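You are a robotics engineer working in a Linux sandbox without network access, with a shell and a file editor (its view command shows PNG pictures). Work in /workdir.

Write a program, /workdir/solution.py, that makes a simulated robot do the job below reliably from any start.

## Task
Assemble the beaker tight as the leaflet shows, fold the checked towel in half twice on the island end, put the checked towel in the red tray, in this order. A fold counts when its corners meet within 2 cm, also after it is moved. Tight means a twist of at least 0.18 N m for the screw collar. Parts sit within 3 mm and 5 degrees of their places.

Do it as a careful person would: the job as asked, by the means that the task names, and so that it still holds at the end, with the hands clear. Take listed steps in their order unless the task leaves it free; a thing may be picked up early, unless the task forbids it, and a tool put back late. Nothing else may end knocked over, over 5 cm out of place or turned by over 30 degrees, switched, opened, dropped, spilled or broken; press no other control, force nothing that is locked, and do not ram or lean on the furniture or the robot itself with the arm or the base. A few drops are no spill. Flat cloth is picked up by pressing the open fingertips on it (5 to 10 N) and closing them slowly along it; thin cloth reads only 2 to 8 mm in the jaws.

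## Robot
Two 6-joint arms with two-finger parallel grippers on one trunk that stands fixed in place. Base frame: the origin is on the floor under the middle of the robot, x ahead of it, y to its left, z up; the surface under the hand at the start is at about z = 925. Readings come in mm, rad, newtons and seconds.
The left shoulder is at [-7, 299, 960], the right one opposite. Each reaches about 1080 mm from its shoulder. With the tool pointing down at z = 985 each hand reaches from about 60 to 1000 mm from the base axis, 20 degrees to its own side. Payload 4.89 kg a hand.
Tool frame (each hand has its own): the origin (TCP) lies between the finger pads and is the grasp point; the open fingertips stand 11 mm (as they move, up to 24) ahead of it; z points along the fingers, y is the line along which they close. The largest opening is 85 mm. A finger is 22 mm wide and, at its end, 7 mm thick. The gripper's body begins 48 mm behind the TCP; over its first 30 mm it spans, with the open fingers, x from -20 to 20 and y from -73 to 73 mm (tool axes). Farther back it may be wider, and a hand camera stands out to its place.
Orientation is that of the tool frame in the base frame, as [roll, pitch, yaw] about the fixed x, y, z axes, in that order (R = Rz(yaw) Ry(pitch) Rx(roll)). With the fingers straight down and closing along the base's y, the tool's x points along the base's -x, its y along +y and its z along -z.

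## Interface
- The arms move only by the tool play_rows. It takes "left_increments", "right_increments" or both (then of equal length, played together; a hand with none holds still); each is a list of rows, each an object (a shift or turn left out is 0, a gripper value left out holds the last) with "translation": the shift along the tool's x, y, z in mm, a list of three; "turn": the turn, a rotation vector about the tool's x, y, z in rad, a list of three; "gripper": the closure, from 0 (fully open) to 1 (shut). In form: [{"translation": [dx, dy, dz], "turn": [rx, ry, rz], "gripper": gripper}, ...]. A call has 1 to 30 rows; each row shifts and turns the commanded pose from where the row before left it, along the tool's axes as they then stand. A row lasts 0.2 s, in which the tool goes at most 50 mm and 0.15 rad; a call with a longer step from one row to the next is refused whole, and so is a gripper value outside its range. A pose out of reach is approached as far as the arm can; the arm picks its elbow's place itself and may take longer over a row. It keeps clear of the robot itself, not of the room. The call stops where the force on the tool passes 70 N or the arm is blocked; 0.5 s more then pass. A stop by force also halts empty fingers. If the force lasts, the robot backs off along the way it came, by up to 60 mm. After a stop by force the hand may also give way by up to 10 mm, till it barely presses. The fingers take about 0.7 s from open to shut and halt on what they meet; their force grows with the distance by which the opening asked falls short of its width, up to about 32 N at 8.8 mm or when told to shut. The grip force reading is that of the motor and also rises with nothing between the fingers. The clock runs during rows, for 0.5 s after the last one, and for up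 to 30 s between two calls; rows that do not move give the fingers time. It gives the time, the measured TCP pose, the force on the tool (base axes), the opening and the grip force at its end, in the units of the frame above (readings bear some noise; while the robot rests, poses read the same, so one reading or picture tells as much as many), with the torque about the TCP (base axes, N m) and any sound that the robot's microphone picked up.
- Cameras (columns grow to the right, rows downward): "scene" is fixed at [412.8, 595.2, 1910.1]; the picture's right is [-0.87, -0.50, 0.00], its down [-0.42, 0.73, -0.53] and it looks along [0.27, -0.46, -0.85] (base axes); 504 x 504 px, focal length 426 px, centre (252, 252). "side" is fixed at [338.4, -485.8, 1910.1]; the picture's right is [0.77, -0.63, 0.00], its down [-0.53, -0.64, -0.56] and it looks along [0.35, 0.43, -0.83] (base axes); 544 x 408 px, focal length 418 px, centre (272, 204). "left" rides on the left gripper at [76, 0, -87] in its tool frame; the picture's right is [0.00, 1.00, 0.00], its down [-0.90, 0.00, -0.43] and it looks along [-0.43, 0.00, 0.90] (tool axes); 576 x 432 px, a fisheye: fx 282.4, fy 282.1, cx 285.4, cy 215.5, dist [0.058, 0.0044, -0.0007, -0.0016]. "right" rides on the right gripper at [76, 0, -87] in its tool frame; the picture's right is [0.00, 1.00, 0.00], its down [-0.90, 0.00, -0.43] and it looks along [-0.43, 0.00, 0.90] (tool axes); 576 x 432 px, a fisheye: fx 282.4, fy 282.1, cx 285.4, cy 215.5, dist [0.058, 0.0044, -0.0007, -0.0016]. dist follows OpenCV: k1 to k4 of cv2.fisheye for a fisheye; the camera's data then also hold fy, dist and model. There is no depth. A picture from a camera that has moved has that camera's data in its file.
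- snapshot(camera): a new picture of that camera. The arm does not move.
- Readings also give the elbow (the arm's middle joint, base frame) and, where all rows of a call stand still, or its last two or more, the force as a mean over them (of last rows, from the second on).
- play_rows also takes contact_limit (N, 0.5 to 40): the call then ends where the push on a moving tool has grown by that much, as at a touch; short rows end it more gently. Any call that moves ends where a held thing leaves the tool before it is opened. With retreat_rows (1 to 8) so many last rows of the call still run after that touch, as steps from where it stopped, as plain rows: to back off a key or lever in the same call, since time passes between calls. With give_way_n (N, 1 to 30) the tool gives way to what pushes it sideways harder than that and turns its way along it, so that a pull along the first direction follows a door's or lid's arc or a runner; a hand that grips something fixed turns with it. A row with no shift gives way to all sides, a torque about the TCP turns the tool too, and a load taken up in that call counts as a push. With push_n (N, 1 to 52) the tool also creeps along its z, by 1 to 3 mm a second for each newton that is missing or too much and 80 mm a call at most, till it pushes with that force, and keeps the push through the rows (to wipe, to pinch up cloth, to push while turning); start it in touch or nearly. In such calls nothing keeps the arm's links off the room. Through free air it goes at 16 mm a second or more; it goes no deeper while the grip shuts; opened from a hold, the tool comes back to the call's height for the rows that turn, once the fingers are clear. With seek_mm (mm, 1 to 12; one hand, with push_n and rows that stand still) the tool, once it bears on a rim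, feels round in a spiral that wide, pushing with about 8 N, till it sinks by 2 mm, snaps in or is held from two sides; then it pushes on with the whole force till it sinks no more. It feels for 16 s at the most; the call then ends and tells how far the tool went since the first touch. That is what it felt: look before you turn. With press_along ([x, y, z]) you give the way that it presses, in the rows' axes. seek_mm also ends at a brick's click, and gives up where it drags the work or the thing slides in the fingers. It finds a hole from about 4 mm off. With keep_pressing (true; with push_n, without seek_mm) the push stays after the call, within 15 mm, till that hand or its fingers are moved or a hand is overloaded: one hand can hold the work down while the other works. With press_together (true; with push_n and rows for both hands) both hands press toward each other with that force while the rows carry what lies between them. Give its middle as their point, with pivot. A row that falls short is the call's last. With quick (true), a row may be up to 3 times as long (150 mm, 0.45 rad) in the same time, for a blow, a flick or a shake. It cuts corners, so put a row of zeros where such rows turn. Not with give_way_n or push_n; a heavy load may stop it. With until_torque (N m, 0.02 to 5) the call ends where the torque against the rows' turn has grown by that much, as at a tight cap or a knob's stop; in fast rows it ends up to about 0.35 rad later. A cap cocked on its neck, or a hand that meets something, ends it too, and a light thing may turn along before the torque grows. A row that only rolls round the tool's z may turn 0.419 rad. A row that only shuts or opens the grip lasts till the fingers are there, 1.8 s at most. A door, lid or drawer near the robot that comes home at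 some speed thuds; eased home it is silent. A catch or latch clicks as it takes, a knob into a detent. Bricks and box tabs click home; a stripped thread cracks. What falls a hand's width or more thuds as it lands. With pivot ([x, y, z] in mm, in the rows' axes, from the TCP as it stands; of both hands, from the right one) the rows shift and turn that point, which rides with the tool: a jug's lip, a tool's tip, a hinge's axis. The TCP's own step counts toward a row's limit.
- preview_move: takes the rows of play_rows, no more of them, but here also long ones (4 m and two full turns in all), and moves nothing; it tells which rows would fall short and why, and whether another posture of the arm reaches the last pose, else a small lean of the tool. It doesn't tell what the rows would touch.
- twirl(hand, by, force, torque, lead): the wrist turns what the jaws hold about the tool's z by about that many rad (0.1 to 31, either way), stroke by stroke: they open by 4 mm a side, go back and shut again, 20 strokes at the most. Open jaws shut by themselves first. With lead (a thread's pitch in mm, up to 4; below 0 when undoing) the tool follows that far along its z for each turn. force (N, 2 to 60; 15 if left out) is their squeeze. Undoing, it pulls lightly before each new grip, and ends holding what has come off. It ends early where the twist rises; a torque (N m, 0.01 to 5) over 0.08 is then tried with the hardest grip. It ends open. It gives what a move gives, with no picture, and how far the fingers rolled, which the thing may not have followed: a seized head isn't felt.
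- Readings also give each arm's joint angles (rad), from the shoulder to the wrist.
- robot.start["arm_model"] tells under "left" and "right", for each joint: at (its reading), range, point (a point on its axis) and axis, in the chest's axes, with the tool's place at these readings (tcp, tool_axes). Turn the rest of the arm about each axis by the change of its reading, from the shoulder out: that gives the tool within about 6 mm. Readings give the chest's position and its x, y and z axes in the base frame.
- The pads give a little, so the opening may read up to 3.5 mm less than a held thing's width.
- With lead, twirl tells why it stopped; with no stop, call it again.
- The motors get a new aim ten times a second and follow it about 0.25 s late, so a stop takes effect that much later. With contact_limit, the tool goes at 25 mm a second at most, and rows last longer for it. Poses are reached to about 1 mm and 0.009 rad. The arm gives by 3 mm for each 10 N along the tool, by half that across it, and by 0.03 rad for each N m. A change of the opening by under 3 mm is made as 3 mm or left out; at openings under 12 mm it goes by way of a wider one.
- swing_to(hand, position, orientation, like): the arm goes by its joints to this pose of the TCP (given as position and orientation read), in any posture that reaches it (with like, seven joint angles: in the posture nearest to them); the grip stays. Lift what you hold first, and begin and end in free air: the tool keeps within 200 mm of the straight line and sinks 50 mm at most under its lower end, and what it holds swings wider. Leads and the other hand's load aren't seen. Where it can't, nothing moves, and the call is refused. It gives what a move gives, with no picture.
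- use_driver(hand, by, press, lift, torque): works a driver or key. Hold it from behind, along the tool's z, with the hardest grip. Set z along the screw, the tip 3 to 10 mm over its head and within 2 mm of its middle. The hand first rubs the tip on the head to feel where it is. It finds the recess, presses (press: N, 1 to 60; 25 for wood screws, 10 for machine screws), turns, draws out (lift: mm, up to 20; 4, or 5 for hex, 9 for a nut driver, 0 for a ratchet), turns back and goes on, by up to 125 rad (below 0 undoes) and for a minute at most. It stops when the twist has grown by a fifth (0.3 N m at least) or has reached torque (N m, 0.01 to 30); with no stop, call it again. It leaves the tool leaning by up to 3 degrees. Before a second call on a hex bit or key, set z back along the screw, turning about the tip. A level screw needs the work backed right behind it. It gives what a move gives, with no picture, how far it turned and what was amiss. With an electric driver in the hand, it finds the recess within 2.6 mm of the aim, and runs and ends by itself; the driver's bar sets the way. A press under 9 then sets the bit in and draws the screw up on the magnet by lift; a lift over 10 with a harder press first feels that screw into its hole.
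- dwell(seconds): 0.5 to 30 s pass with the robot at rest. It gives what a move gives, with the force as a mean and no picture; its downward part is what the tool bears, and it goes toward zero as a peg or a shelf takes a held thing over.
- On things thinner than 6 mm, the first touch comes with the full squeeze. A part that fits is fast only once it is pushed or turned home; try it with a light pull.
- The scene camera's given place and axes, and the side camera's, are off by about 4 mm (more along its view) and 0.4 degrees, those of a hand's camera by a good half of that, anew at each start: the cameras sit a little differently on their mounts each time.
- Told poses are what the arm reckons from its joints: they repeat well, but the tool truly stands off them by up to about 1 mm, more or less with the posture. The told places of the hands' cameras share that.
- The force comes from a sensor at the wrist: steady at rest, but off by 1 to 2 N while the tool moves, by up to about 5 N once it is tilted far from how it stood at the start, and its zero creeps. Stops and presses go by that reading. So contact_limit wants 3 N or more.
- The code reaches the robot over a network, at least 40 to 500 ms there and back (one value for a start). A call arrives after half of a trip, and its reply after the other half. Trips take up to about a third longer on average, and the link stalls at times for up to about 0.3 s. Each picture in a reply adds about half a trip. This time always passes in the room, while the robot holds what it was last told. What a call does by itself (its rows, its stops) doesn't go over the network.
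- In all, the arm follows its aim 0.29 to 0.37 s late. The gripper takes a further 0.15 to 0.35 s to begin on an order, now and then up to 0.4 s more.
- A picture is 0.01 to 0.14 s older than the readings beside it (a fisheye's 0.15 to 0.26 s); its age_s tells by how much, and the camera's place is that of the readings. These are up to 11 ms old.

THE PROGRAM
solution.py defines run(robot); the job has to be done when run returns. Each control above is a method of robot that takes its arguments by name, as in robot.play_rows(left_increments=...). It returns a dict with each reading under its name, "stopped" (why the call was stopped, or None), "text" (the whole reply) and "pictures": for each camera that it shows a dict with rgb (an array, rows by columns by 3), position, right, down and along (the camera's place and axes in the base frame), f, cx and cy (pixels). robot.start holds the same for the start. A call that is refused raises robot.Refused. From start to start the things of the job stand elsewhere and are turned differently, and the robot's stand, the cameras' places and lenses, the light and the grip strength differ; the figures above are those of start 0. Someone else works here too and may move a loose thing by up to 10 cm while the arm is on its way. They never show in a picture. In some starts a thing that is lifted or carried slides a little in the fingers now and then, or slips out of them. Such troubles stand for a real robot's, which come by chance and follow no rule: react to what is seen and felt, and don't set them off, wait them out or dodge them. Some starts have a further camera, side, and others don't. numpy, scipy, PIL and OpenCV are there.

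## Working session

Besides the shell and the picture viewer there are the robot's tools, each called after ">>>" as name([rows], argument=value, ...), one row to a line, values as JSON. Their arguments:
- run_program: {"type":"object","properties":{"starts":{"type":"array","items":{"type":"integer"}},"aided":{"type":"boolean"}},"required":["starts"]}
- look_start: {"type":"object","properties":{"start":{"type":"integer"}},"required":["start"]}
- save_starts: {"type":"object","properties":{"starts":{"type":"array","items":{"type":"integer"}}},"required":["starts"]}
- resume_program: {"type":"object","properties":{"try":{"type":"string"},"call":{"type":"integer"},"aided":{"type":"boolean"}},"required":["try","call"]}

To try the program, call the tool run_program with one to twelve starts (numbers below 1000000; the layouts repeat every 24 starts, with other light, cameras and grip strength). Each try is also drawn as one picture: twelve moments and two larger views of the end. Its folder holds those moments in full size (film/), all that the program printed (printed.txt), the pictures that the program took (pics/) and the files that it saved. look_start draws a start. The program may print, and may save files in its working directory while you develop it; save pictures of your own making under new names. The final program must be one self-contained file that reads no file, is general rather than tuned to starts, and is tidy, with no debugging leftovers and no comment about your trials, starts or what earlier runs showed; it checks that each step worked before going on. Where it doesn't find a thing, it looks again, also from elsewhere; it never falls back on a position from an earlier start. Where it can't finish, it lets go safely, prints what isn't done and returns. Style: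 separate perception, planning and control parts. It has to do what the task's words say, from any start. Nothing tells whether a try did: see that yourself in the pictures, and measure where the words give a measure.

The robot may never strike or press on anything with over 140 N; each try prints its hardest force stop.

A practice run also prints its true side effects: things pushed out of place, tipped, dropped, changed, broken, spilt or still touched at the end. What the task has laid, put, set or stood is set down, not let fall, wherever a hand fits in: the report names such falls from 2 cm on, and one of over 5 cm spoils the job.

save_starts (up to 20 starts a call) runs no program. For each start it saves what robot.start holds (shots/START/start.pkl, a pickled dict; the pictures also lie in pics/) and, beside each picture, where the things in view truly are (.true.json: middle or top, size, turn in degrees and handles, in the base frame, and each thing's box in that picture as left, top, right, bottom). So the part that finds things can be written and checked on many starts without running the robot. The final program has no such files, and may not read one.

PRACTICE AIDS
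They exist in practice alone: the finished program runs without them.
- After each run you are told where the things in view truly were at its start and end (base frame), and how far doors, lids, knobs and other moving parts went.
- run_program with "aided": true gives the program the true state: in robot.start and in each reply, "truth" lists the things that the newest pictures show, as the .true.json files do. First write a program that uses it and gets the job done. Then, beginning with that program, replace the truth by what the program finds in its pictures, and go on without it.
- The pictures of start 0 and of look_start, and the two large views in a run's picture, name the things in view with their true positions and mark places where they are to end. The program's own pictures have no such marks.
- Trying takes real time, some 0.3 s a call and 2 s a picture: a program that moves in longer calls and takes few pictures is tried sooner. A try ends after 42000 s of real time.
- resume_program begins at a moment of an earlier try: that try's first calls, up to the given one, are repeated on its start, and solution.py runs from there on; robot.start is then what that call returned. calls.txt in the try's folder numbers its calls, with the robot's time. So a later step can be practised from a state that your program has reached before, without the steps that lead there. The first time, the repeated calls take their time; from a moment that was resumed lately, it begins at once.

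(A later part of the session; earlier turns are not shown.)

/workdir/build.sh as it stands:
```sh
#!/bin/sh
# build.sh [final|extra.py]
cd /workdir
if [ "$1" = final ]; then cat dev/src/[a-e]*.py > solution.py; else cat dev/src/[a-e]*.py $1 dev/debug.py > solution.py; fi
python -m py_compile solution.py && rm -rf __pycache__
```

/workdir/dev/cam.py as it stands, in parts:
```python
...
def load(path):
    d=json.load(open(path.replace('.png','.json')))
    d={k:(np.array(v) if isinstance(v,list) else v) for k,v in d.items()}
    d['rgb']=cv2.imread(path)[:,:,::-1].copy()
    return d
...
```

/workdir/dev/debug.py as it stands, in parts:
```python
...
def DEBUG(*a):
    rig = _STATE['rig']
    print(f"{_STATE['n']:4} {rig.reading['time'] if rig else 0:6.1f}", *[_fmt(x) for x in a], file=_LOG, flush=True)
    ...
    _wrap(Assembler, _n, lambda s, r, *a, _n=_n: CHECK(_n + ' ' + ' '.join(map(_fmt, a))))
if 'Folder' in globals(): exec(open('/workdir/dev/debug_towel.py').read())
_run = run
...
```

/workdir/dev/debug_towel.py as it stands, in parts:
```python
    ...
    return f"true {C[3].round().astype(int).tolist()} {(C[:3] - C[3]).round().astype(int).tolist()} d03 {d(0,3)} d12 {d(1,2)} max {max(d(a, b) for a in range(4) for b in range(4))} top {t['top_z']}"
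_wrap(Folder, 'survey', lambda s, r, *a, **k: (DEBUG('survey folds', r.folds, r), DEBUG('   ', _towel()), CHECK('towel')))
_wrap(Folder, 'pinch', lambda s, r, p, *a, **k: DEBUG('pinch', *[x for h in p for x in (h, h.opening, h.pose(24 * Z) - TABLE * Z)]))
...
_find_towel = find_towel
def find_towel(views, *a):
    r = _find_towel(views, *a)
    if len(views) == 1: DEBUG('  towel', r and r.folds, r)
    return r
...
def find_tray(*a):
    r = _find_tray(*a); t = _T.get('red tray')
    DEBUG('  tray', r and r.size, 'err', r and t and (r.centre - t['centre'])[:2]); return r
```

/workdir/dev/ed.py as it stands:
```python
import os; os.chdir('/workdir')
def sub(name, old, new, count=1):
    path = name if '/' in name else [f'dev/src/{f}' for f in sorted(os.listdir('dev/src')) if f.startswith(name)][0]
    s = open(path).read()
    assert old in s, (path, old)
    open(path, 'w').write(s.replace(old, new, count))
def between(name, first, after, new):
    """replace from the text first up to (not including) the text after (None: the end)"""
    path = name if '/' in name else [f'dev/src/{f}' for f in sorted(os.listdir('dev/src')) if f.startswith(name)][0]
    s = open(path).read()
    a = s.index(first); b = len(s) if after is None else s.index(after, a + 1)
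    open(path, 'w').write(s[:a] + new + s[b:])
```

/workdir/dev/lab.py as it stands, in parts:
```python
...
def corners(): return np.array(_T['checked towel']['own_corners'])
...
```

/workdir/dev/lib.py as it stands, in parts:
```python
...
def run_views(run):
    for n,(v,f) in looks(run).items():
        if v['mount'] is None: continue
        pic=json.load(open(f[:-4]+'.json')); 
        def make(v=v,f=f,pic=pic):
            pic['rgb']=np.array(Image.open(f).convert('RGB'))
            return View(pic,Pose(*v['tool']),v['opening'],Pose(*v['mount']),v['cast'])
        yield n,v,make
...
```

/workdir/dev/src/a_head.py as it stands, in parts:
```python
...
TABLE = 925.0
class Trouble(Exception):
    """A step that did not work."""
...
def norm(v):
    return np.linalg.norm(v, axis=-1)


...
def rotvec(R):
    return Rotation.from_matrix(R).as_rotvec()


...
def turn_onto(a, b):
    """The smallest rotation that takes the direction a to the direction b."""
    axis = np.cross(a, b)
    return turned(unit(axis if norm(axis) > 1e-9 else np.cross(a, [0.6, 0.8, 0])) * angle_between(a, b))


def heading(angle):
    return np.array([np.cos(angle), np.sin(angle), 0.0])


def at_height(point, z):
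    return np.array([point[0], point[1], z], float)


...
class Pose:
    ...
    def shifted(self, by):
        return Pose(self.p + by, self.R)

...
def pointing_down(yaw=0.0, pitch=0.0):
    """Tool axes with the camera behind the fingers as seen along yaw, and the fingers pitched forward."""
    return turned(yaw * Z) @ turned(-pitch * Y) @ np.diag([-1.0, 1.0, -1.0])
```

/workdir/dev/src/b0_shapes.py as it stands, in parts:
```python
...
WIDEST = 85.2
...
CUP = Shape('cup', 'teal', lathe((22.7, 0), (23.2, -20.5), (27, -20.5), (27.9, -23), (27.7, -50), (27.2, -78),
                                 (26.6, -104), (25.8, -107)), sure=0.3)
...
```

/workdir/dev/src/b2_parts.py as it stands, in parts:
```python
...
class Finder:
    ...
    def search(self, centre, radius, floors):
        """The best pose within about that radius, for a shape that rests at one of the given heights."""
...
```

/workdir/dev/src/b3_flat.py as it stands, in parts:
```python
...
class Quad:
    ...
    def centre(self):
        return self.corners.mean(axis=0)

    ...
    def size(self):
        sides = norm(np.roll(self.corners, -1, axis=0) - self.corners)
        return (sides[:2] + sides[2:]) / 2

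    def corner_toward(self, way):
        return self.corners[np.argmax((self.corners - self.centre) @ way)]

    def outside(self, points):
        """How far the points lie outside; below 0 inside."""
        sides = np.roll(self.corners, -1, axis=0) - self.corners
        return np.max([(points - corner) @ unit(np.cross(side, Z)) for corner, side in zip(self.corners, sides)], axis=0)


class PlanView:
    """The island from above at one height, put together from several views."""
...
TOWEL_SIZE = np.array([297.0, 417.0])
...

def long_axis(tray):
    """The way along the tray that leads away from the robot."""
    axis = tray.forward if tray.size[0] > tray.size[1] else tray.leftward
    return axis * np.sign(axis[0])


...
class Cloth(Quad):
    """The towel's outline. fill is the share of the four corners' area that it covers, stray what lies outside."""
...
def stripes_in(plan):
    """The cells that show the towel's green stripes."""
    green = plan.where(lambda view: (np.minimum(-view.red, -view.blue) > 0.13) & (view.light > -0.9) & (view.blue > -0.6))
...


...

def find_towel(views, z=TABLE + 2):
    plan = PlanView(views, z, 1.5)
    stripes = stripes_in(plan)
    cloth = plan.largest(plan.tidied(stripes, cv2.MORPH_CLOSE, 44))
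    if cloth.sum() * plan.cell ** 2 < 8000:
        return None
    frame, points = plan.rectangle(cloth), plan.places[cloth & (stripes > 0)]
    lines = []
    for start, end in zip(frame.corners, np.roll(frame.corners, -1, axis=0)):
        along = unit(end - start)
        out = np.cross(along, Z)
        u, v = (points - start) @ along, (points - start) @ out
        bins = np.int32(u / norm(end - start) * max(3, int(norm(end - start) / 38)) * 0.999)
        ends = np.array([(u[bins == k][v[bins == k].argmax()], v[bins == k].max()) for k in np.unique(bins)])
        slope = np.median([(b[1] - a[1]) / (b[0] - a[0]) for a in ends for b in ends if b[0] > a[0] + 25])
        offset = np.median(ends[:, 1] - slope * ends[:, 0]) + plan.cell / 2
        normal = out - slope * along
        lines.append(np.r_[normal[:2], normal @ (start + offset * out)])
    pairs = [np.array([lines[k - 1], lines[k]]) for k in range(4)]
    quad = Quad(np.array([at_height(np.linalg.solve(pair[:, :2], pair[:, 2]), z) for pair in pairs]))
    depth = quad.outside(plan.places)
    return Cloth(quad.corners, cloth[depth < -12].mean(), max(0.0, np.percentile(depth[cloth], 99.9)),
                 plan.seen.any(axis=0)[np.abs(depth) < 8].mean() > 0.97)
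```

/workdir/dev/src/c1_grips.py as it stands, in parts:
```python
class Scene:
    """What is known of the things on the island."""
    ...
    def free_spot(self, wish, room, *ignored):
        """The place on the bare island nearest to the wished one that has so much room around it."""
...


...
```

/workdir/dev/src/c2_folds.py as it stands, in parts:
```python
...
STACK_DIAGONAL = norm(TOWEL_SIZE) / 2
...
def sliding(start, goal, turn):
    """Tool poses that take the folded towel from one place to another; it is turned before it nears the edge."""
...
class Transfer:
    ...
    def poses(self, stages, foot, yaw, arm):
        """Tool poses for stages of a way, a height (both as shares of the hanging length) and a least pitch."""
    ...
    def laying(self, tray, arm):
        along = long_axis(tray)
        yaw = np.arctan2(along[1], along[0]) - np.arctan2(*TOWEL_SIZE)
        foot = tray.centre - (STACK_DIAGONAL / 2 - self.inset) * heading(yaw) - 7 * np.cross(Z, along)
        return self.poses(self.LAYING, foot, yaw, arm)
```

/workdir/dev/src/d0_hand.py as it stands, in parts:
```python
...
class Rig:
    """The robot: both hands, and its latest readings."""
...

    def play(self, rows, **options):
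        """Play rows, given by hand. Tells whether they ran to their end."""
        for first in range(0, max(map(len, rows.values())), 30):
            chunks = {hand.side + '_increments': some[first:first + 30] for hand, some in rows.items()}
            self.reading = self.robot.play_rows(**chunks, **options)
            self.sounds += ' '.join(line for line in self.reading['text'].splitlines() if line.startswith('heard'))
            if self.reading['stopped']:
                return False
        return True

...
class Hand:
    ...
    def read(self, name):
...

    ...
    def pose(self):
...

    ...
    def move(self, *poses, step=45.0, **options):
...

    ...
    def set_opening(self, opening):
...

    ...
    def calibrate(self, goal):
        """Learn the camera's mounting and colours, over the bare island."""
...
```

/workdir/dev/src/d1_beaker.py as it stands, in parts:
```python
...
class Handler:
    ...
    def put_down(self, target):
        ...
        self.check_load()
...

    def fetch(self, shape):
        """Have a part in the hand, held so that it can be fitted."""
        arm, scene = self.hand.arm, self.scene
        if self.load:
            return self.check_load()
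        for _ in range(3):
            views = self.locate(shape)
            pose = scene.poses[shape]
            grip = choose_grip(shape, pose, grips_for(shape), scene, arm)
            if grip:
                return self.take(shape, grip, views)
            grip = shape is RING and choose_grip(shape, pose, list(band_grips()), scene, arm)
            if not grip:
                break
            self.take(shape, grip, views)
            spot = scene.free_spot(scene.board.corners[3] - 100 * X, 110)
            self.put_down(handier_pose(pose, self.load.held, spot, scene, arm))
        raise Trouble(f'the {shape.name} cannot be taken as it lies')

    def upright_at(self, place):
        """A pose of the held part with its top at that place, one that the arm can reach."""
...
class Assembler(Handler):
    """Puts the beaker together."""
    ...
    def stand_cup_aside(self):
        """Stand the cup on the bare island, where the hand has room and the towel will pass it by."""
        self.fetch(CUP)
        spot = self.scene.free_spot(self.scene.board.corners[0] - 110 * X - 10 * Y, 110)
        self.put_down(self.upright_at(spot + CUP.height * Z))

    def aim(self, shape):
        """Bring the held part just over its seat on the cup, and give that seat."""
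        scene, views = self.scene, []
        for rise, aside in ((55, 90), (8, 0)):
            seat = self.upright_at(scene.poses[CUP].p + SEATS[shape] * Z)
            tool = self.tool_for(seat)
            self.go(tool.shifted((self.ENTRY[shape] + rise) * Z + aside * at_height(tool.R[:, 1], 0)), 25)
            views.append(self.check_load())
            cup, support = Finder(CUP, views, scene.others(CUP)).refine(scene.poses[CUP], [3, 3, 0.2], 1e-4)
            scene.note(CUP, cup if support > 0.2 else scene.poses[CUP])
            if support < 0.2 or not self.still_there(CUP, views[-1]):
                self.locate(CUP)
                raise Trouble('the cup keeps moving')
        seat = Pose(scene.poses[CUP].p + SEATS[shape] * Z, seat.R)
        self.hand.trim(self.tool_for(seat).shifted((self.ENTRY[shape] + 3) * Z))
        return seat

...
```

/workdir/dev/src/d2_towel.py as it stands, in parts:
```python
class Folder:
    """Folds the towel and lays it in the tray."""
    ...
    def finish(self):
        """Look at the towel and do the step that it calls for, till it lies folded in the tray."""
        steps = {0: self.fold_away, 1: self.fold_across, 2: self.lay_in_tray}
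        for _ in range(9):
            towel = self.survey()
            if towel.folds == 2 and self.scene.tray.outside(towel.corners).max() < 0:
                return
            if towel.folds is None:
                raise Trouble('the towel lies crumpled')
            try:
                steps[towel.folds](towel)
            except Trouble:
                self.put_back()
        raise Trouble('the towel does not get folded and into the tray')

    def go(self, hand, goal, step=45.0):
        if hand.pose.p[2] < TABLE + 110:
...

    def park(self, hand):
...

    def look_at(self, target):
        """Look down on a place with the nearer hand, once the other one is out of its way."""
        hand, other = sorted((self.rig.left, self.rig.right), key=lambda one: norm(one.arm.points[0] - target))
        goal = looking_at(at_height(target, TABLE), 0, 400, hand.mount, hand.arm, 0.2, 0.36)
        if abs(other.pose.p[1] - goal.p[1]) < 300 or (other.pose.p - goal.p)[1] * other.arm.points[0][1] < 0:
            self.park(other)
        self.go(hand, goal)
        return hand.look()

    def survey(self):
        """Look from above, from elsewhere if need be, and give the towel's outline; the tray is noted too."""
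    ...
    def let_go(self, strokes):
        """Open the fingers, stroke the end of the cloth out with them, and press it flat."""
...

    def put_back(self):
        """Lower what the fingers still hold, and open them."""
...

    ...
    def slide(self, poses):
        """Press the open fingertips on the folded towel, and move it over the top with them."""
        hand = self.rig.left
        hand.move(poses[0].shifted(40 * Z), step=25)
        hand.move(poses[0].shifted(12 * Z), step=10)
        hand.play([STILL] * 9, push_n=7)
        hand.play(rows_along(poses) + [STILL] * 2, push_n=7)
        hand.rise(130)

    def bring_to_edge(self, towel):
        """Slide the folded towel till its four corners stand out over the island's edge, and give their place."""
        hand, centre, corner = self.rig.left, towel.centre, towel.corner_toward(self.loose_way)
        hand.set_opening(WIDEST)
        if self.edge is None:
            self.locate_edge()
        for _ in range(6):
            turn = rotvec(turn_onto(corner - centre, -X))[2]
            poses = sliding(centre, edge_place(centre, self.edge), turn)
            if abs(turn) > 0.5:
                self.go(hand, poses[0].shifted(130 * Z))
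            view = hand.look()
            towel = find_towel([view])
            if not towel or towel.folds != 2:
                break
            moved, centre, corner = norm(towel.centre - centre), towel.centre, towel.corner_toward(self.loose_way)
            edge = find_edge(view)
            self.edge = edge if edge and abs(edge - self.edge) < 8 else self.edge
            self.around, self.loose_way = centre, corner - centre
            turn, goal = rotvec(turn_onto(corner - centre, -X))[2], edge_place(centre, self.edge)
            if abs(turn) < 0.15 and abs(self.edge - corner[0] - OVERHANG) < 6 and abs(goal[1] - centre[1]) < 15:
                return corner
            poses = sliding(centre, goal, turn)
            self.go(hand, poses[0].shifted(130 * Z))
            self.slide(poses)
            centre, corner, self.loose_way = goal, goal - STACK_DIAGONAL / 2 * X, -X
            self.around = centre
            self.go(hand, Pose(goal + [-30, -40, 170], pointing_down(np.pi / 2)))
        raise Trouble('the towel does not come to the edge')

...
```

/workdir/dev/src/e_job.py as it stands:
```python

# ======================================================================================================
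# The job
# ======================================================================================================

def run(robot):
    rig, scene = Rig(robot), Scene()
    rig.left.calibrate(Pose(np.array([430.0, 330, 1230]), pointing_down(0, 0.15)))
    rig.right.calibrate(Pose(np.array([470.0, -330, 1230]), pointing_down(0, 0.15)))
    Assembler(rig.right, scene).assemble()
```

View /workdir/v/a.png

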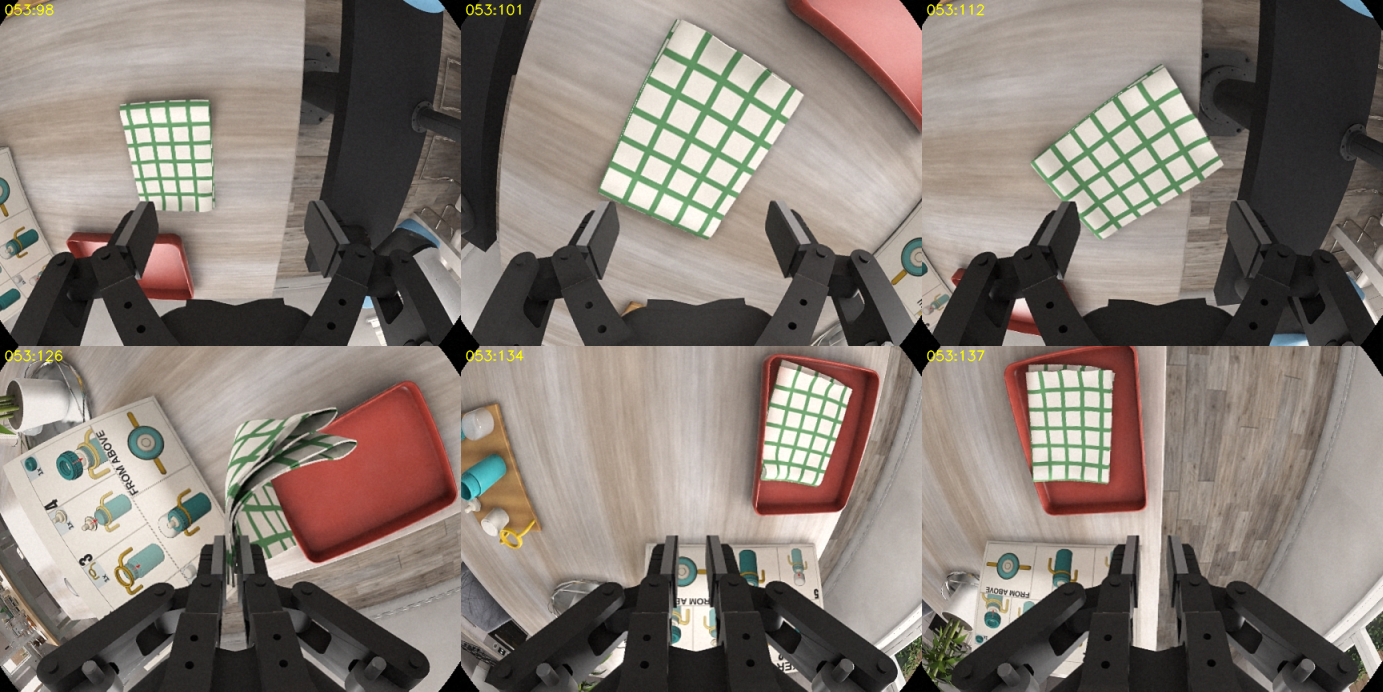

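```bash
cd /workdir; python - <<'E'
import sys; sys.path[:0]=['dev']
from ed import *
sub('b3', '''def find_towel(views, z=TABLE + 2):
    plan = PlanView(views, z, 1.5)
    stripes = stripes_in(plan)
''', '''def find_towel(views, rises=(2, 7, 12)):
    """The towel's outline, at that height over the island at which the views agree best on its stripes."""
    plans = [PlanView(views, TABLE + rise, 1.5) for rise in rises]
    plan, stripes = max(((plan, stripes_in(plan)) for plan in plans), key=lambda pair: pair[1].sum())
''')
sub('b3', "slope = np.median([(b[1] - a[1]) / (b[0] - a[0]) for a in ends for b in ends if b[0] > a[0] + 25])",
 "slopes = [(b[1] - a[1]) / (b[0] - a[0]) for a in ends for b in ends if b[0] > a[0] + 25]\n        slope = np.clip(np.median(slopes or [0]), -0.4, 0.4)")
sub('b3', "pair[:, 2]), z) for pair", "pair[:, 2]), plan.z) for pair")
sub('b3', "return Cloth(quad.corners, cloth[depth < -12].mean(),", "return Cloth(quad.corners, cloth[depth < -12].sum() / max(1, np.sum(depth < -12)),")
sub('d2', "towel = find_towel([view])", "towel = find_towel([view], rises=[8])")
sub('c2', '''        yaw = np.arctan2(along[1], along[0]) - np.arctan2(*TOWEL_SIZE)
        foot = tray.centre - (STACK_DIAGONAL / 2 - self.inset) * heading(yaw) - 7 * np.cross(Z, along)
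        return self.poses(self.LAYING, foot, yaw, arm)''', '''        yaw = np.arctan2(along[1], along[0]) - np.arctan2(*TOWEL_SIZE)
        foot = tray.centre - (STACK_DIAGONAL / 2 - self.inset) * heading(yaw) + 5 * along
        return self.poses(self.LAYING, foot, yaw + 0.06, arm)''')
between('d2', "        steps = {0:", "    def go(", '''        steps = {0: self.fold_away, 1: self.fold_across, 2: self.lay_in_tray}
        for _ in range(10):
            towel, tray = self.survey(), self.scene.tray
            if towel.folds is None:
                raise Trouble('the towel lies crumpled')
            if towel.folds == 2 and tray.outside(towel.corners).max() < -6:
                return
            try:
                (self.centre_in_tray if tray.outside(towel.centre) < 0 else steps[towel.folds])(towel)
            except Trouble:
                self.put_back()
        raise Trouble('the towel does not get folded and into the tray')

''')
sub('d2', '''        hand.move(poses[0].shifted(40 * Z), step=25)
        hand.move(poses[0].shifted(12 * Z), step=10)
''', '''        hand.set_opening(WIDEST)
        self.go(hand, poses[0].shifted(130 * Z))
        hand.move(poses[0].shifted(45 * Z), step=25)
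        hand.move(poses[0].shifted(15 * Z), step=10)
''')
sub('d2', '''            poses = sliding(centre, goal, turn)
            self.go(hand, poses[0].shifted(130 * Z))
            self.slide(poses)
''', '''            self.slide(sliding(centre, goal, turn))
''')
sub('d2', "moved, centre, corner = norm(towel.centre - centre), towel.centre, towel.corner_toward(self.loose_way)", "centre, corner = towel.centre, towel.corner_toward(self.loose_way)")
open('dev/src/d2_towel.py','a').write('''    def centre_in_tray(self, towel):
        tray = self.scene.tray
        turn = rotvec(turn_onto(long_axis(towel), long_axis(tray)))[2]
        self.slide(sliding(towel.centre, at_height(tray.centre, towel.centre[2]), turn))

''')
sub('b3', '''def long_axis(tray):
    """The way along the tray that leads away from the robot."""
    axis = tray.forward if tray.size[0] > tray.size[1] else tray.leftward''', '''def long_axis(quad):
    """The way along the longer sides that leads away from the robot."""
    axis = quad.forward if quad.size[0] > quad.size[1] else quad.leftward''')
sub('d0', '''            self.reading = self.robot.play_rows(**chunks, **options)
''', '''            try:
                self.reading = self.robot.play_rows(**chunks, **options)
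            except self.robot.Refused as refusal:
                raise Trouble(f'a move was refused: {refusal}') from refusal
''')
sub('d1', '''    def fetch(self, shape):''', '''    def let_go(self):
        """Put down what the hand still holds, on the bare island."""
        if self.load:
            spot = self.scene.free_spot(self.scene.board.corners[0] - 110 * X - 10 * Y, 110)
            self.put_down(self.upright_at(spot + self.load.shape.height * Z))

    def fetch(self, shape):''')
between('d1', '''        self.fetch(CUP)
        spot =''', "    def aim(", '''        self.fetch(CUP)
        self.let_go()

''')
open('dev/src/e_job.py','w').write('''
# ======================================================================================================
# The job
# ======================================================================================================

def attempt(step, otherwise):
    """Do a step; where it fails, print what is left undone. Tells whether it worked."""
    try:
        step()
    except Exception as trouble:
        print(f'Not done: {otherwise} ({trouble}).')
        DEBUG(traceback.format_exc())
        return False
    return True


def run(robot):
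    rig, scene = Rig(robot), Scene()
    assembler, folder = Assembler(rig.right, scene), Folder(rig, scene)
    if not attempt(rig.calibrate, 'the beaker and the towel are untouched'):
        return
    if not attempt(assembler.assemble, 'the beaker is not assembled'):
        attempt(assembler.let_go, 'a part of the beaker is not put down')
    if not attempt(folder.finish, 'the towel is not folded twice and in the tray'):
        attempt(folder.put_back, 'the towel is not put down')
    attempt(folder.stand_clear, 'the hands are not parked')
''')
sub('d0', '''    def play(self, rows, **options):
        """Play rows, given''', '''    def calibrate(self):
        self.left.calibrate(Pose(np.array([430.0, 330, 1230]), pointing_down(0, 0.15)))
        self.right.calibrate(Pose(np.array([470.0, -330, 1230]), pointing_down(0, 0.15)))

    def play(self, rows, **options):
        """Play rows, given''')
sub('d2', '''    def look_at(self''', '''    def stand_clear(self):
        for hand in (self.rig.left, self.rig.right):
            if hand.pose.p[2] < TABLE + 250:
                self.park(hand)

    def look_at(self''')
sub('dev/debug_towel.py', '''def find_towel(views, *a):
    r = _find_towel(views, *a)''', '''def find_towel(views, *a, **k):
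    r = _find_towel(views, *a, **k)''')
sub('dev/debug_towel.py', "DEBUG('survey folds', r.folds, r)", "DEBUG('survey folds', r.folds, r, r.corners[0, 2] - TABLE)")
E
cat > dev/t13.py <<'E'
exec(open('/workdir/dev/lib.py').read())
for run,pairs in (('053_start11',[(26,29),(61,64),(90,93),(134,137)]),('053_start13',[None])):
    V={n:m for n,v,m in run_views(run)}; ns=sorted(V)
    for p in pairs:
        p=p or ns[-2:]; p=[min(ns,key=lambda n:abs(n-q)) for q in p]; t=time.time(); views=[V[n]() for n in p]; c=find_towel(views); tr=find_tray(views)
        print(run,p,c.folds,c.size,c.corners[0,2],round(c.fill,2),c.stray, tr and tr.outside(c.corners), round(time.time()-t,1))
E
python dev/t13.py; ./build.sh
```

```text
053_start11 [26, 29] 0 [293.02 403.56] 927.0 1.0 0.0002946096402638424 [408.6  429.97  34.04   0.23] 0.5
053_start11 [61, 64] 1 [146.37 417.  ] 927.0 0.99 0.0 None 0.4
053_start11 [90, 93] 2 [144.96 208.03] 932.0 0.97 0.0 [267.38 273.73  64.19  62.82] 0.4
053_start11 [134, 137] 2 [209.83 144.07] 932.0 0.96 0.0 [ -6.72  -9.27 -49.64 -36.7 ] 0.4
053_start13 [129, 132] 2 [202.42 144.18] 937.0 0.95 0.0 [-29.1  -13.18 -48.49 -42.36] 0.4
```

```bash
cd /workdir; python - <<'E'
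import sys; sys.path[:0]=['dev']
from ed import *
between('d2', "        steps = {0:", "    def go(", '''        steps, margin = {0: self.fold_away, 1: self.fold_across, 2: self.lay_in_tray}, 11
        for _ in range(10):
            towel, tray = self.survey(), self.scene.tray
            if towel.folds is None:
                raise Trouble('the towel lies crumpled')
            if towel.folds == 2 and tray.outside(towel.corners).max() < -margin:
                return
            try:
                if tray.outside(towel.centre) < 0:
                    self.centre_in_tray(towel)
                    margin = 2
                else:
                    steps[towel.folds](towel)
            except Trouble:
                self.put_back()
        raise Trouble('the towel does not get folded and into the tray')

''')
E
./build.sh; cat > dev/sum.py <<'E'
"""sum.py NNN : short summary of full runs"""
import sys, glob, re
for d in sorted(glob.glob(f'/workdir/runs/{sys.argv[1]}_start*'), key=lambda d: int(d.split('start')[1])):
    L = open(d + '/log.txt').read().splitlines(); out = []
    for l in L:
        n = l[:4].strip(); t = l[12:].strip()
        if 'TROUBLE' in l or 'CRASH' in l or 'Error' in l: out.append(f'[{n} {t[:90]}]')
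        elif t.startswith('!!') and 'heard' not in t and 'push on' not in t and 'torque' not in t and 'touch' not in t: out.append(f'({n} {t[3:75]})')
        elif t.startswith('survey folds'): out.append('f' + t.split()[2])
        elif t.startswith('true') and 'max' in t: m = re.search(r'd03 (\d+) d12 (\d+) max (\d+) top (\d+)', t); out.append('/'.join(m.groups()[1:]))
        elif t.startswith('pinch'): out.append('p' + ','.join(re.findall(r'(?:left|right) ([\d.]+)', t)))
        elif t.startswith('faces'): out.append('F' + t.split()[1])
        elif t.startswith('end;'): out.append(t)
    print(d.split('/')[-1], *out)
E
python dev/sum.py 053
```

```text
053_start11 f0 299/509/939 p3.70,3.70 f1 6/419/931 p6.40 f2 4/7/942 (108 stopped in row 3 (left hand): the held thing left the tool; the commande) F6.40 fNone 4/9/971 [137 CRASH] end; real s 743.15
053_start13 f0 300/508/939 p3.50,2.40 f1 12/416/937 p7.20 f2 14/16/942 F4.80 fNone 7/12/946 [132 CRASH] end; real s 737.83
```

>>> run_program(starts=[3,5,6,8,10,11,13,4], aided=true)

```text
start 3: the program ran to its end; ended at 477 s after 234 calls; force stops 0; side effects: none; picture: runs/054_start3/film.png
truly, at the start (base frame, mm): beaker cup middle [692.0, -198.0, 990.0], turned -141.0 degrees; handle ring middle [934.0, -303.0, 958.0], turned -25.0 degrees; spout middle [805.0, -150.0, 957.0], turned 168.0 degrees; screw collar middle [685.0, -284.0, 948.0], turned -92.0 degrees; spout cover middle [763.0, -283.0, 959.0], turned 178.0 degrees; checked towel middle [821.0, 110.0, 926.0], its own corners [[670.0, 313.0, 926.0], [673.0, -98.0, 926.0], [973.0, -95.0, 926.0], [967.0, 316.0, 926.0]], 100% lying open; island end top [740.0, -13.0, 925.0], turned -90.0 degrees; tray top [805.0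, 442.0, 929.0], turned -91.0 degrees
truly, at the end (base frame, mm): beaker cup middle [523.0, -346.0, 978.0], turned -136.0 degrees; handle ring middle [934.0, -303.0, 958.0], turned -25.0 degrees; spout middle [805.0, -150.0, 957.0], turned 168.0 degrees; screw collar middle [685.0, -284.0, 948.0], turned -92.0 degrees; spout cover middle [763.0, -283.0, 959.0], turned 178.0 degrees; checked towel middle [782.0, 440.0, 933.0], its own corners [[693.0, 512.0, 932.0], [690.0, 515.0, 934.0], [691.0, 515.0, 942.0], [693.0, 510.0, 931.0]], 26% lying open; island end top [740.0, -13.0, 925.0], turned -90.0 degrees; tray top [805.0, 442.0, 929.0], turned -91.0 degrees; red tray middle [805.0, 442.0, 942.0], turned -91.0 degrees; beaker leaflet middle [1120.0, 338.0, 1058.0], turned -90.0 degrees
truly, parts that move: island top drawer slides from 0 (shut) to 428 (open) mm: 0 at the start, 0 to 0 on the way, 0 at the end; island second drawer slides from 0 (shut) to 428 (open) mm: 0 at the start, 0 to 0 on the way, 0 at the end
Not done: the beaker is not assembled (the handle ring cannot be taken as it lies).
Not done: the towel is not folded twice and in the tray (the towel lies crumpled).

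start 5: the program ran to its end; ended at 443 s after 207 calls; force stops 0; side effects: none; picture: runs/054_start5/film.png
truly, at the start (base frame, mm): beaker cup middle [600.0, -352.0, 990.0], turned 93.0 degrees; handle ring middle [904.0, -478.0, 958.0], turned -176.0 degrees; spout middle [759.0, -401.0, 957.0], turned -135.0 degrees; screw collar middle [612.0, -454.0, 948.0], turned 146.0 degrees; spout cover middle [733.0, -537.0, 959.0], turned 4.0 degrees; checked towel middle [779.0, -86.0, 926.0], its own corners [[618.0, 110.0, 926.0], [641.0, -301.0, 926.0], [940.0, -284.0, 926.0], [916.0, 127.0, 926.0]], 100% lying open; island end top [690.0, -212.0, 925.0], turned -90.0 degrees; tray top [720.0, 247.0, 929.0], turned -91.0 degrees
truly, at the end (base frame, mm): beaker cup middle [488.0, -550.0, 978.0], turned 110.0 degrees; handle ring middle [904.0, -478.0, 958.0], turned -176.0 degrees; spout middle [759.0, -401.0, 957.0], turned -134.0 degrees; screw collar middle [612.0, -454.0, 948.0], turned 146.0 degrees; spout cover middle [733.0, -537.0, 959.0], turned 4.0 degrees; checked towel middle [707.0, 245.0, 933.0], its own corners [[624.0, 322.0, 932.0], [621.0, 325.0, 932.0], [624.0, 326.0, 944.0], [624.0, 326.0, 930.0]], 26% lying open; island end top [690.0, -212.0, 925.0], turned -90.0 degrees; tray top [720.0, 247.0, 929.0], turned -91.0 degrees; red tray middle [720.0, 247.0, 942.0], turned -91.0 degrees
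truly, parts that move: island top drawer slides from 0 (shut) to 428 (open) mm: 0 at the start, 0 to 0 on the way, 0 at the end; island second drawer slides from 0 (shut) to 428 (open) mm: 0 at the start, 0 to 0 on the way, 0 at the end
Not done: the beaker is not assembled (the handle ring cannot be taken as it lies).

start 6: the program ran to its end; ended at 1019 s after 579 calls; force stops 1, the hardest at 73 N; side effects: du collar is still touched; picture: runs/054_start6/film.png
truly, at the start (base frame, mm): beaker cup middle [556.0, -352.0, 990.0], turned 47.0 degrees; handle ring middle [859.0, -332.0, 958.0], turned 60.0 degrees; spout middle [725.0, -323.0, 957.0], turned -177.0 degrees; screw collar middle [575.0, -513.0, 948.0], turned -137.0 degrees; spout cover middle [739.0, -499.0, 959.0], turned -88.0 degrees; checked towel middle [700.0, -87.0, 926.0], its own corners [[551.0, 118.0, 926.0], [550.0, -294.0, 926.0], [850.0, -294.0, 926.0], [848.0, 117.0, 926.0]], 100% lying open; island end top [640.0, -212.0, 925.0], turned -90.0 degrees; tray top [694.0, 249.0, 929.0], turned -97.0 degrees; drying board middle [708.0, -422.0, 957.0], turned -90.0 degrees; orange t-shirt middle [661.0, -689.0, 955.0], its own corners (two of the hem, then the upper outer ends) [[629.0, -700.0, 934.0], [655.0, -707.0, 926.0], [719.0, -775.0, 926.0], [634.0, -589.0, 927.0]], the middle of its top edge [705.0, -672.0, 927.0], 21% lying open
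truly, at the end (base frame, mm): beaker cup middle [475.0, -446.0, 952.0], turned -18.0 degrees; handle ring middle [481.0, -432.0, 954.0], turned 164.0 degrees; spout middle [575.0, -233.0, 946.0], turned -20.0 degrees; screw collar middle [557.0, -261.0, 1295.0], turned -105.0 degrees; spout cover middle [739.0, -499.0, 959.0], turned -88.0 degrees; checked towel middle [700.0, -87.0, 926.0], its own corners [[551.0, 118.0, 926.0], [550.0, -294.0, 926.0], [850.0, -294.0, 926.0], [848.0, 117.0, 926.0]], 100% lying open; island end top [640.0, -212.0, 925.0], turned -90.0 degrees; tray top [694.0, 249.0, 929.0], turned -97.0 degrees; drying board middle [708.0, -422.0, 957.0], turned -90.0 degrees; red tray middle [694.0, 249.0, 942.0], turned -97.0 degrees
truly, parts that move: cordless lamp button slides from 0 (shut) to 3 (open) mm: -0 at the start, -0 to -0 on the way, -0 at the end
Not done: the beaker is not assembled (the cup is not to be found).
Not done: a part of the beaker is not put down (a move was stopped: stopped in row 28 (right hand): the force on the tool passed its limit at 73 N (the readings are from after the stop); the commanded pose is now the measured one).
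Not done: the towel is not folded twice and in the tray (the towel lies crumpled).

start 8: the program ran to its end; ended at 950 s after 530 calls; force stops 1, the hardest at 86 N; side effects: du collar is still touched; picture: runs/054_start8/film.png
truly, at the start (base frame, mm): beaker cup middle [671.0, -261.0, 990.0], turned -177.0 degrees; handle ring middle [888.0, -186.0, 942.0], turned 158.0 degrees; spout middle [772.0, -281.0, 957.0], turned -79.0 degrees; screw collar middle [670.0, -353.0, 948.0], turned -114.0 degrees; spout cover middle [778.0, -432.0, 959.0], turned 139.0 degrees; checked towel middle [800.0, 13.0, 926.0], its own corners [[651.0, 217.0, 926.0], [650.0, -194.0, 926.0], [950.0, -194.0, 926.0], [948.0, 217.0, 926.0]], 100% lying open; island end top [740.0, -113.0, 925.0], turned -90.0 degrees; tray top [718.0, 354.0, 929.0], turned -89.0 degrees; drying board middle [773.0, -337.0, 957.0], turned -79.0 degrees
truly, at the end (base frame, mm): beaker cup middle [579.0, -609.0, 978.0], turned 180.0 degrees; handle ring middle [579.0, -608.0, 993.0], turned 139.0 degrees; spout middle [579.0, -608.0, 1044.0], turned -80.0 degrees; screw collar middle [696.0, -123.0, 1299.0], turned -106.0 degrees; spout cover middle [778.0, -432.0, 959.0], turned 139.0 degrees; checked towel middle [800.0, 13.0, 926.0], its own corners [[651.0, 217.0, 926.0], [650.0, -194.0, 926.0], [950.0, -194.0, 926.0], [948.0, 217.0, 926.0]], 100% lying open; island end top [740.0, -113.0, 925.0], turned -90.0 degrees; tray top [718.0, 354.0, 929.0], turned -89.0 degrees; red tray middle [718.0, 354.0, 942.0], turned -89.0 degrees; drying board middle [773.0, -337.0, 957.0], turned -79.0 degrees
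Not done: the beaker is not assembled (the cup is not to be found).
Not done: a part of the beaker is not put down (a move was stopped: stopped in row 15 (right hand): the force on the tool passed its limit at 86 N (the readings are from after the stop); the commanded pose is now the measured one).
Not done: the towel is not folded twice and in the tray (the towel lies crumpled).

start 10: the program ran to its end; ended at 800 s after 494 calls; force stops 0; side effects: none; picture: runs/054_start10/film.png
truly, at the start (base frame, mm): beaker cup middle [734.0, -408.0, 990.0], turned 115.0 degrees; handle ring middle [908.0, -355.0, 958.0], turned -156.0 degrees; spout middle [750.0, -325.0, 957.0], turned -4.0 degrees; screw collar middle [612.0, -415.0, 948.0], turned 87.0 degrees; spout cover middle [582.0, -520.0, 955.0], turned -68.0 degrees; checked towel middle [750.0, -87.0, 926.0], its own corners [[601.0, 117.0, 926.0], [600.0, -294.0, 926.0], [900.0, -294.0, 926.0], [898.0, 117.0, 926.0]], 100% lying open; island end top [690.0, -212.0, 925.0], turned -90.0 degrees; tray top [623.0, 261.0, 929.0], turned -86.0 degrees; drying board middle [750.0, -433.0, 957.0], turned -90.0 degrees; orange t-shirt middle [711.0, -689.0, 955.0], its own corners (two of the hem, then the upper outer ends) [[679.0, -700.0, 934.0], [705.0, -707.0, 926.0], [769.0, -775.0, 926.0], [684.0, -589.0, 927.0]], the middle of its top edge [755.0, -672.0, 927.0], 21% lying open; red tray middle [623.0, 261.0, 942.0], turned -86.0 degrees
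truly, at the end (base frame, mm): beaker cup middle [463.0, -608.0, 978.0], turned 105.0 degrees; handle ring middle [464.0, -607.0, 993.0], turned -1.0 degrees; spout middle [480.0, -414.0, 945.0], turned -9.0 degrees; screw collar middle [612.0, -415.0, 948.0], turned 87.0 degrees; spout cover middle [582.0, -520.0, 955.0], turned -68.0 degrees; checked towel middle [617.0, 264.0, 932.0], its own corners [[519.0, 323.0, 934.0], [519.0, 328.0, 935.0], [523.0, 329.0, 946.0], [521.0, 325.0, 931.0]], 26% lying open; island end top [690.0, -212.0, 925.0], turned -90.0 degrees; tray top [623.0, 261.0, 929.0], turned -86.0 degrees; red tray middle [623.0, 261.0, 942.0], turned -86.0 degrees
truly, parts that move: island top drawer slides from 0 (shut) to 428 (open) mm: 0 at the start, 0 to 0 on the way, 0 at the end; island second drawer slides from 0 (shut) to 428 (open) mm: 0 at the start, 0 to 0 on the way, 0 at the end
Not done: the beaker is not assembled (the spout does not go onto the cup).
Not done: a part of the beaker is not put down (a move was stopped: stopped in row 13 (right hand): the held thing left the tool; the commanded pose is now the measured one).

start 11: the program ran to its end; ended at 881 s after 498 calls; force stops 0; side effects: none; picture: runs/054_start11/film.png
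truly, at the start (base frame, mm): beaker cup middle [709.0, -280.0, 990.0], turned -162.0 degrees; handle ring middle [875.0, -290.0, 964.0], turned 109.0 degrees; spout middle [801.0, -417.0, 957.0], turned -172.0 degrees; screw collar middle [609.0, -366.0, 948.0], turned -18.0 degrees; spout cover middle [612.0, -276.0, 959.0], turned -163.0 degrees; checked towel middle [716.0, 29.0, 926.0], its own corners [[569.0, 235.0, 926.0], [564.0, -176.0, 926.0], [863.0, -180.0, 926.0], [867.0, 232.0, 926.0]], 99% lying open; island end top [690.0, -113.0, 925.0], turned -90.0 degrees; tray top [682.0, 350.0, 929.0], turned -86.0 degrees
truly, at the end (base frame, mm): beaker cup middle [474.0, -462.0, 978.0], turned -165.0 degrees; handle ring middle [475.0, -462.0, 993.0], turned -3.0 degrees; spout middle [535.0, -581.0, 945.0], turned -172.0 degrees; screw collar middle [609.0, -366.0, 948.0], turned -18.0 degrees; spout cover middle [612.0, -276.0, 959.0], turned -163.0 degrees; checked towel middle [674.0, 354.0, 932.0], its own corners [[576.0, 412.0, 932.0], [574.0, 417.0, 933.0], [576.0, 416.0, 943.0], [576.0, 413.0, 930.0]], 27% lying open; island end top [690.0, -113.0, 925.0], turned -90.0 degrees; tray top [681.0, 353.0, 929.0], turned -87.0 degrees; red tray middle [681.0, 353.0, 942.0], turned -87.0 degrees; orange t-shirt middle [711.0, -589.0, 955.0], its own corners (two of the hem, then the upper outer ends) [[679.0, -600.0, 934.0], [705.0, -607.0, 926.0], [769.0, -675.0, 926.0], [684.0, -489.0, 927.0]], the middle of its top edge [755.0, -572.0, 927.0], 21% lying open
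truly, parts that move: dining end stool seat turns from 0 (shut) to 360 (open) degrees: -0 at the start, -0 to -0 on the way, -0 at the end
Not done: the beaker is not assembled (the spout does not go onto the cup).

start 13: the program ran to its end; ended at 725 s after 394 calls; force stops 0; side effects: none; picture: runs/054_start13/film.png
truly, at the start (base frame, mm): beaker cup middle [678.0, -209.0, 990.0], turned -101.0 degrees; handle ring middle [876.0, -207.0, 958.0], turned 98.0 degrees; spout middle [810.0, -350.0, 957.0], turned -159.0 degrees; screw collar middle [615.0, -290.0, 948.0], turned 25.0 degrees; spout cover middle [728.0, -300.0, 959.0], turned 170.0 degrees; checked towel middle [750.0, 63.0, 926.0], its own corners [[601.0, 267.0, 926.0], [600.0, -144.0, 926.0], [900.0, -144.0, 926.0], [898.0, 267.0, 926.0]], 100% lying open; island end top [690.0, -62.0, 925.0], turned -90.0 degrees; tray top [690.0, 390.0, 929.0], turned -86.0 degrees
truly, at the end (base frame, mm): beaker cup middle [479.0, -379.0, 978.0], turned -99.0 degrees; handle ring middle [478.0, -379.0, 993.0], turned 179.0 degrees; spout middle [478.0, -379.0, 1044.0], turned -164.0 degrees; screw collar middle [479.0, -379.0, 1030.0], turned -166.0 degrees; spout cover middle [479.0, -379.0, 1056.0], turned 169.0 degrees; checked towel middle [678.0, 409.0, 932.0], its own corners [[579.0, 470.0, 931.0], [579.0, 475.0, 933.0], [580.0, 474.0, 941.0], [581.0, 470.0, 930.0]], 26% lying open; island end top [690.0, -62.0, 925.0], turned -90.0 degrees; tray top [688.0, 407.0, 929.0], turned -87.0 degrees; red tray middle [688.0, 407.0, 942.0], turned -87.0 degrees
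truly, parts that move: island top drawer slides from 0 (shut) to 428 (open) mm: 0 at the start, 0 to 0 on the way, 0 at the end; island second drawer slides from 0 (shut) to 428 (open) mm: 0 at the start, 0 to 0 on the way, 0 at the end
Not done: the towel is not folded twice and in the tray (the towel lies crumpled).

start 4: the program ran to its end; ended at 810 s after 402 calls; force stops 0; side effects: none; picture: runs/054_start4/film.png
truly, at the start (base frame, mm): beaker cup middle [638.0, -254.0, 990.0], turned 75.0 degrees; handle ring middle [885.0, -362.0, 958.0], turned -5.0 degrees; spout middle [751.0, -206.0, 957.0], turned 46.0 degrees; screw collar middle [625.0, -342.0, 948.0], turned 136.0 degrees; spout cover middle [748.0, -347.0, 959.0], turned -147.0 degrees; checked towel middle [737.0, 69.0, 926.0], its own corners [[602.0, 284.0, 926.0], [573.0, -127.0, 926.0], [872.0, -148.0, 926.0], [899.0, 263.0, 926.0]], 100% lying open; island end top [690.0, -62.0, 925.0], turned -90.0 degrees; tray top [709.0, 400.0, 929.0], turned -98.0 degrees
truly, at the end (base frame, mm): beaker cup middle [485.0, -382.0, 978.0], turned 75.0 degrees; handle ring middle [484.0, -382.0, 993.0], turned 1.0 degrees; spout middle [485.0, -381.0, 1044.0], turned 39.0 degrees; screw collar middle [625.0, -342.0, 948.0], turned 136.0 degrees; spout cover middle [748.0, -347.0, 959.0], turned -147.0 degrees; checked towel middle [698.0, 408.0, 933.0], its own corners [[627.0, 493.0, 932.0], [618.0, 495.0, 932.0], [620.0, 495.0, 944.0], [627.0, 496.0, 931.0]], 27% lying open; island end top [690.0, -62.0, 925.0], turned -90.0 degrees; tray top [709.0, 400.0, 929.0], turned -98.0 degrees; red tray middle [709.0, 400.0, 942.0], turned -98.0 degrees; orange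 t-shirt middle [711.0, -539.0, 955.0], its own corners (two of the hem, then the upper outer ends) [[679.0, -550.0, 934.0], [705.0, -557.0, 926.0], [769.0, -625.0, 926.0], [684.0, -439.0, 927.0]], the middle of its top edge [755.0, -522.0, 927.0], 21% lying open; beaker leaflet middle [1028.0, 285.0, 1058.0], turned -92.0 degrees
truly, parts that move: island top drawer slides from 0 (shut) to 428 (open) mm: 0 at the start, 0 to 0 on the way, 0 at the end; island second drawer slides from 0 (shut) to 428 (open) mm: 0 at the start, 0 to 0 on the way, 0 at the end
Not done: the beaker is not assembled (the spout does not sit in its place).
```

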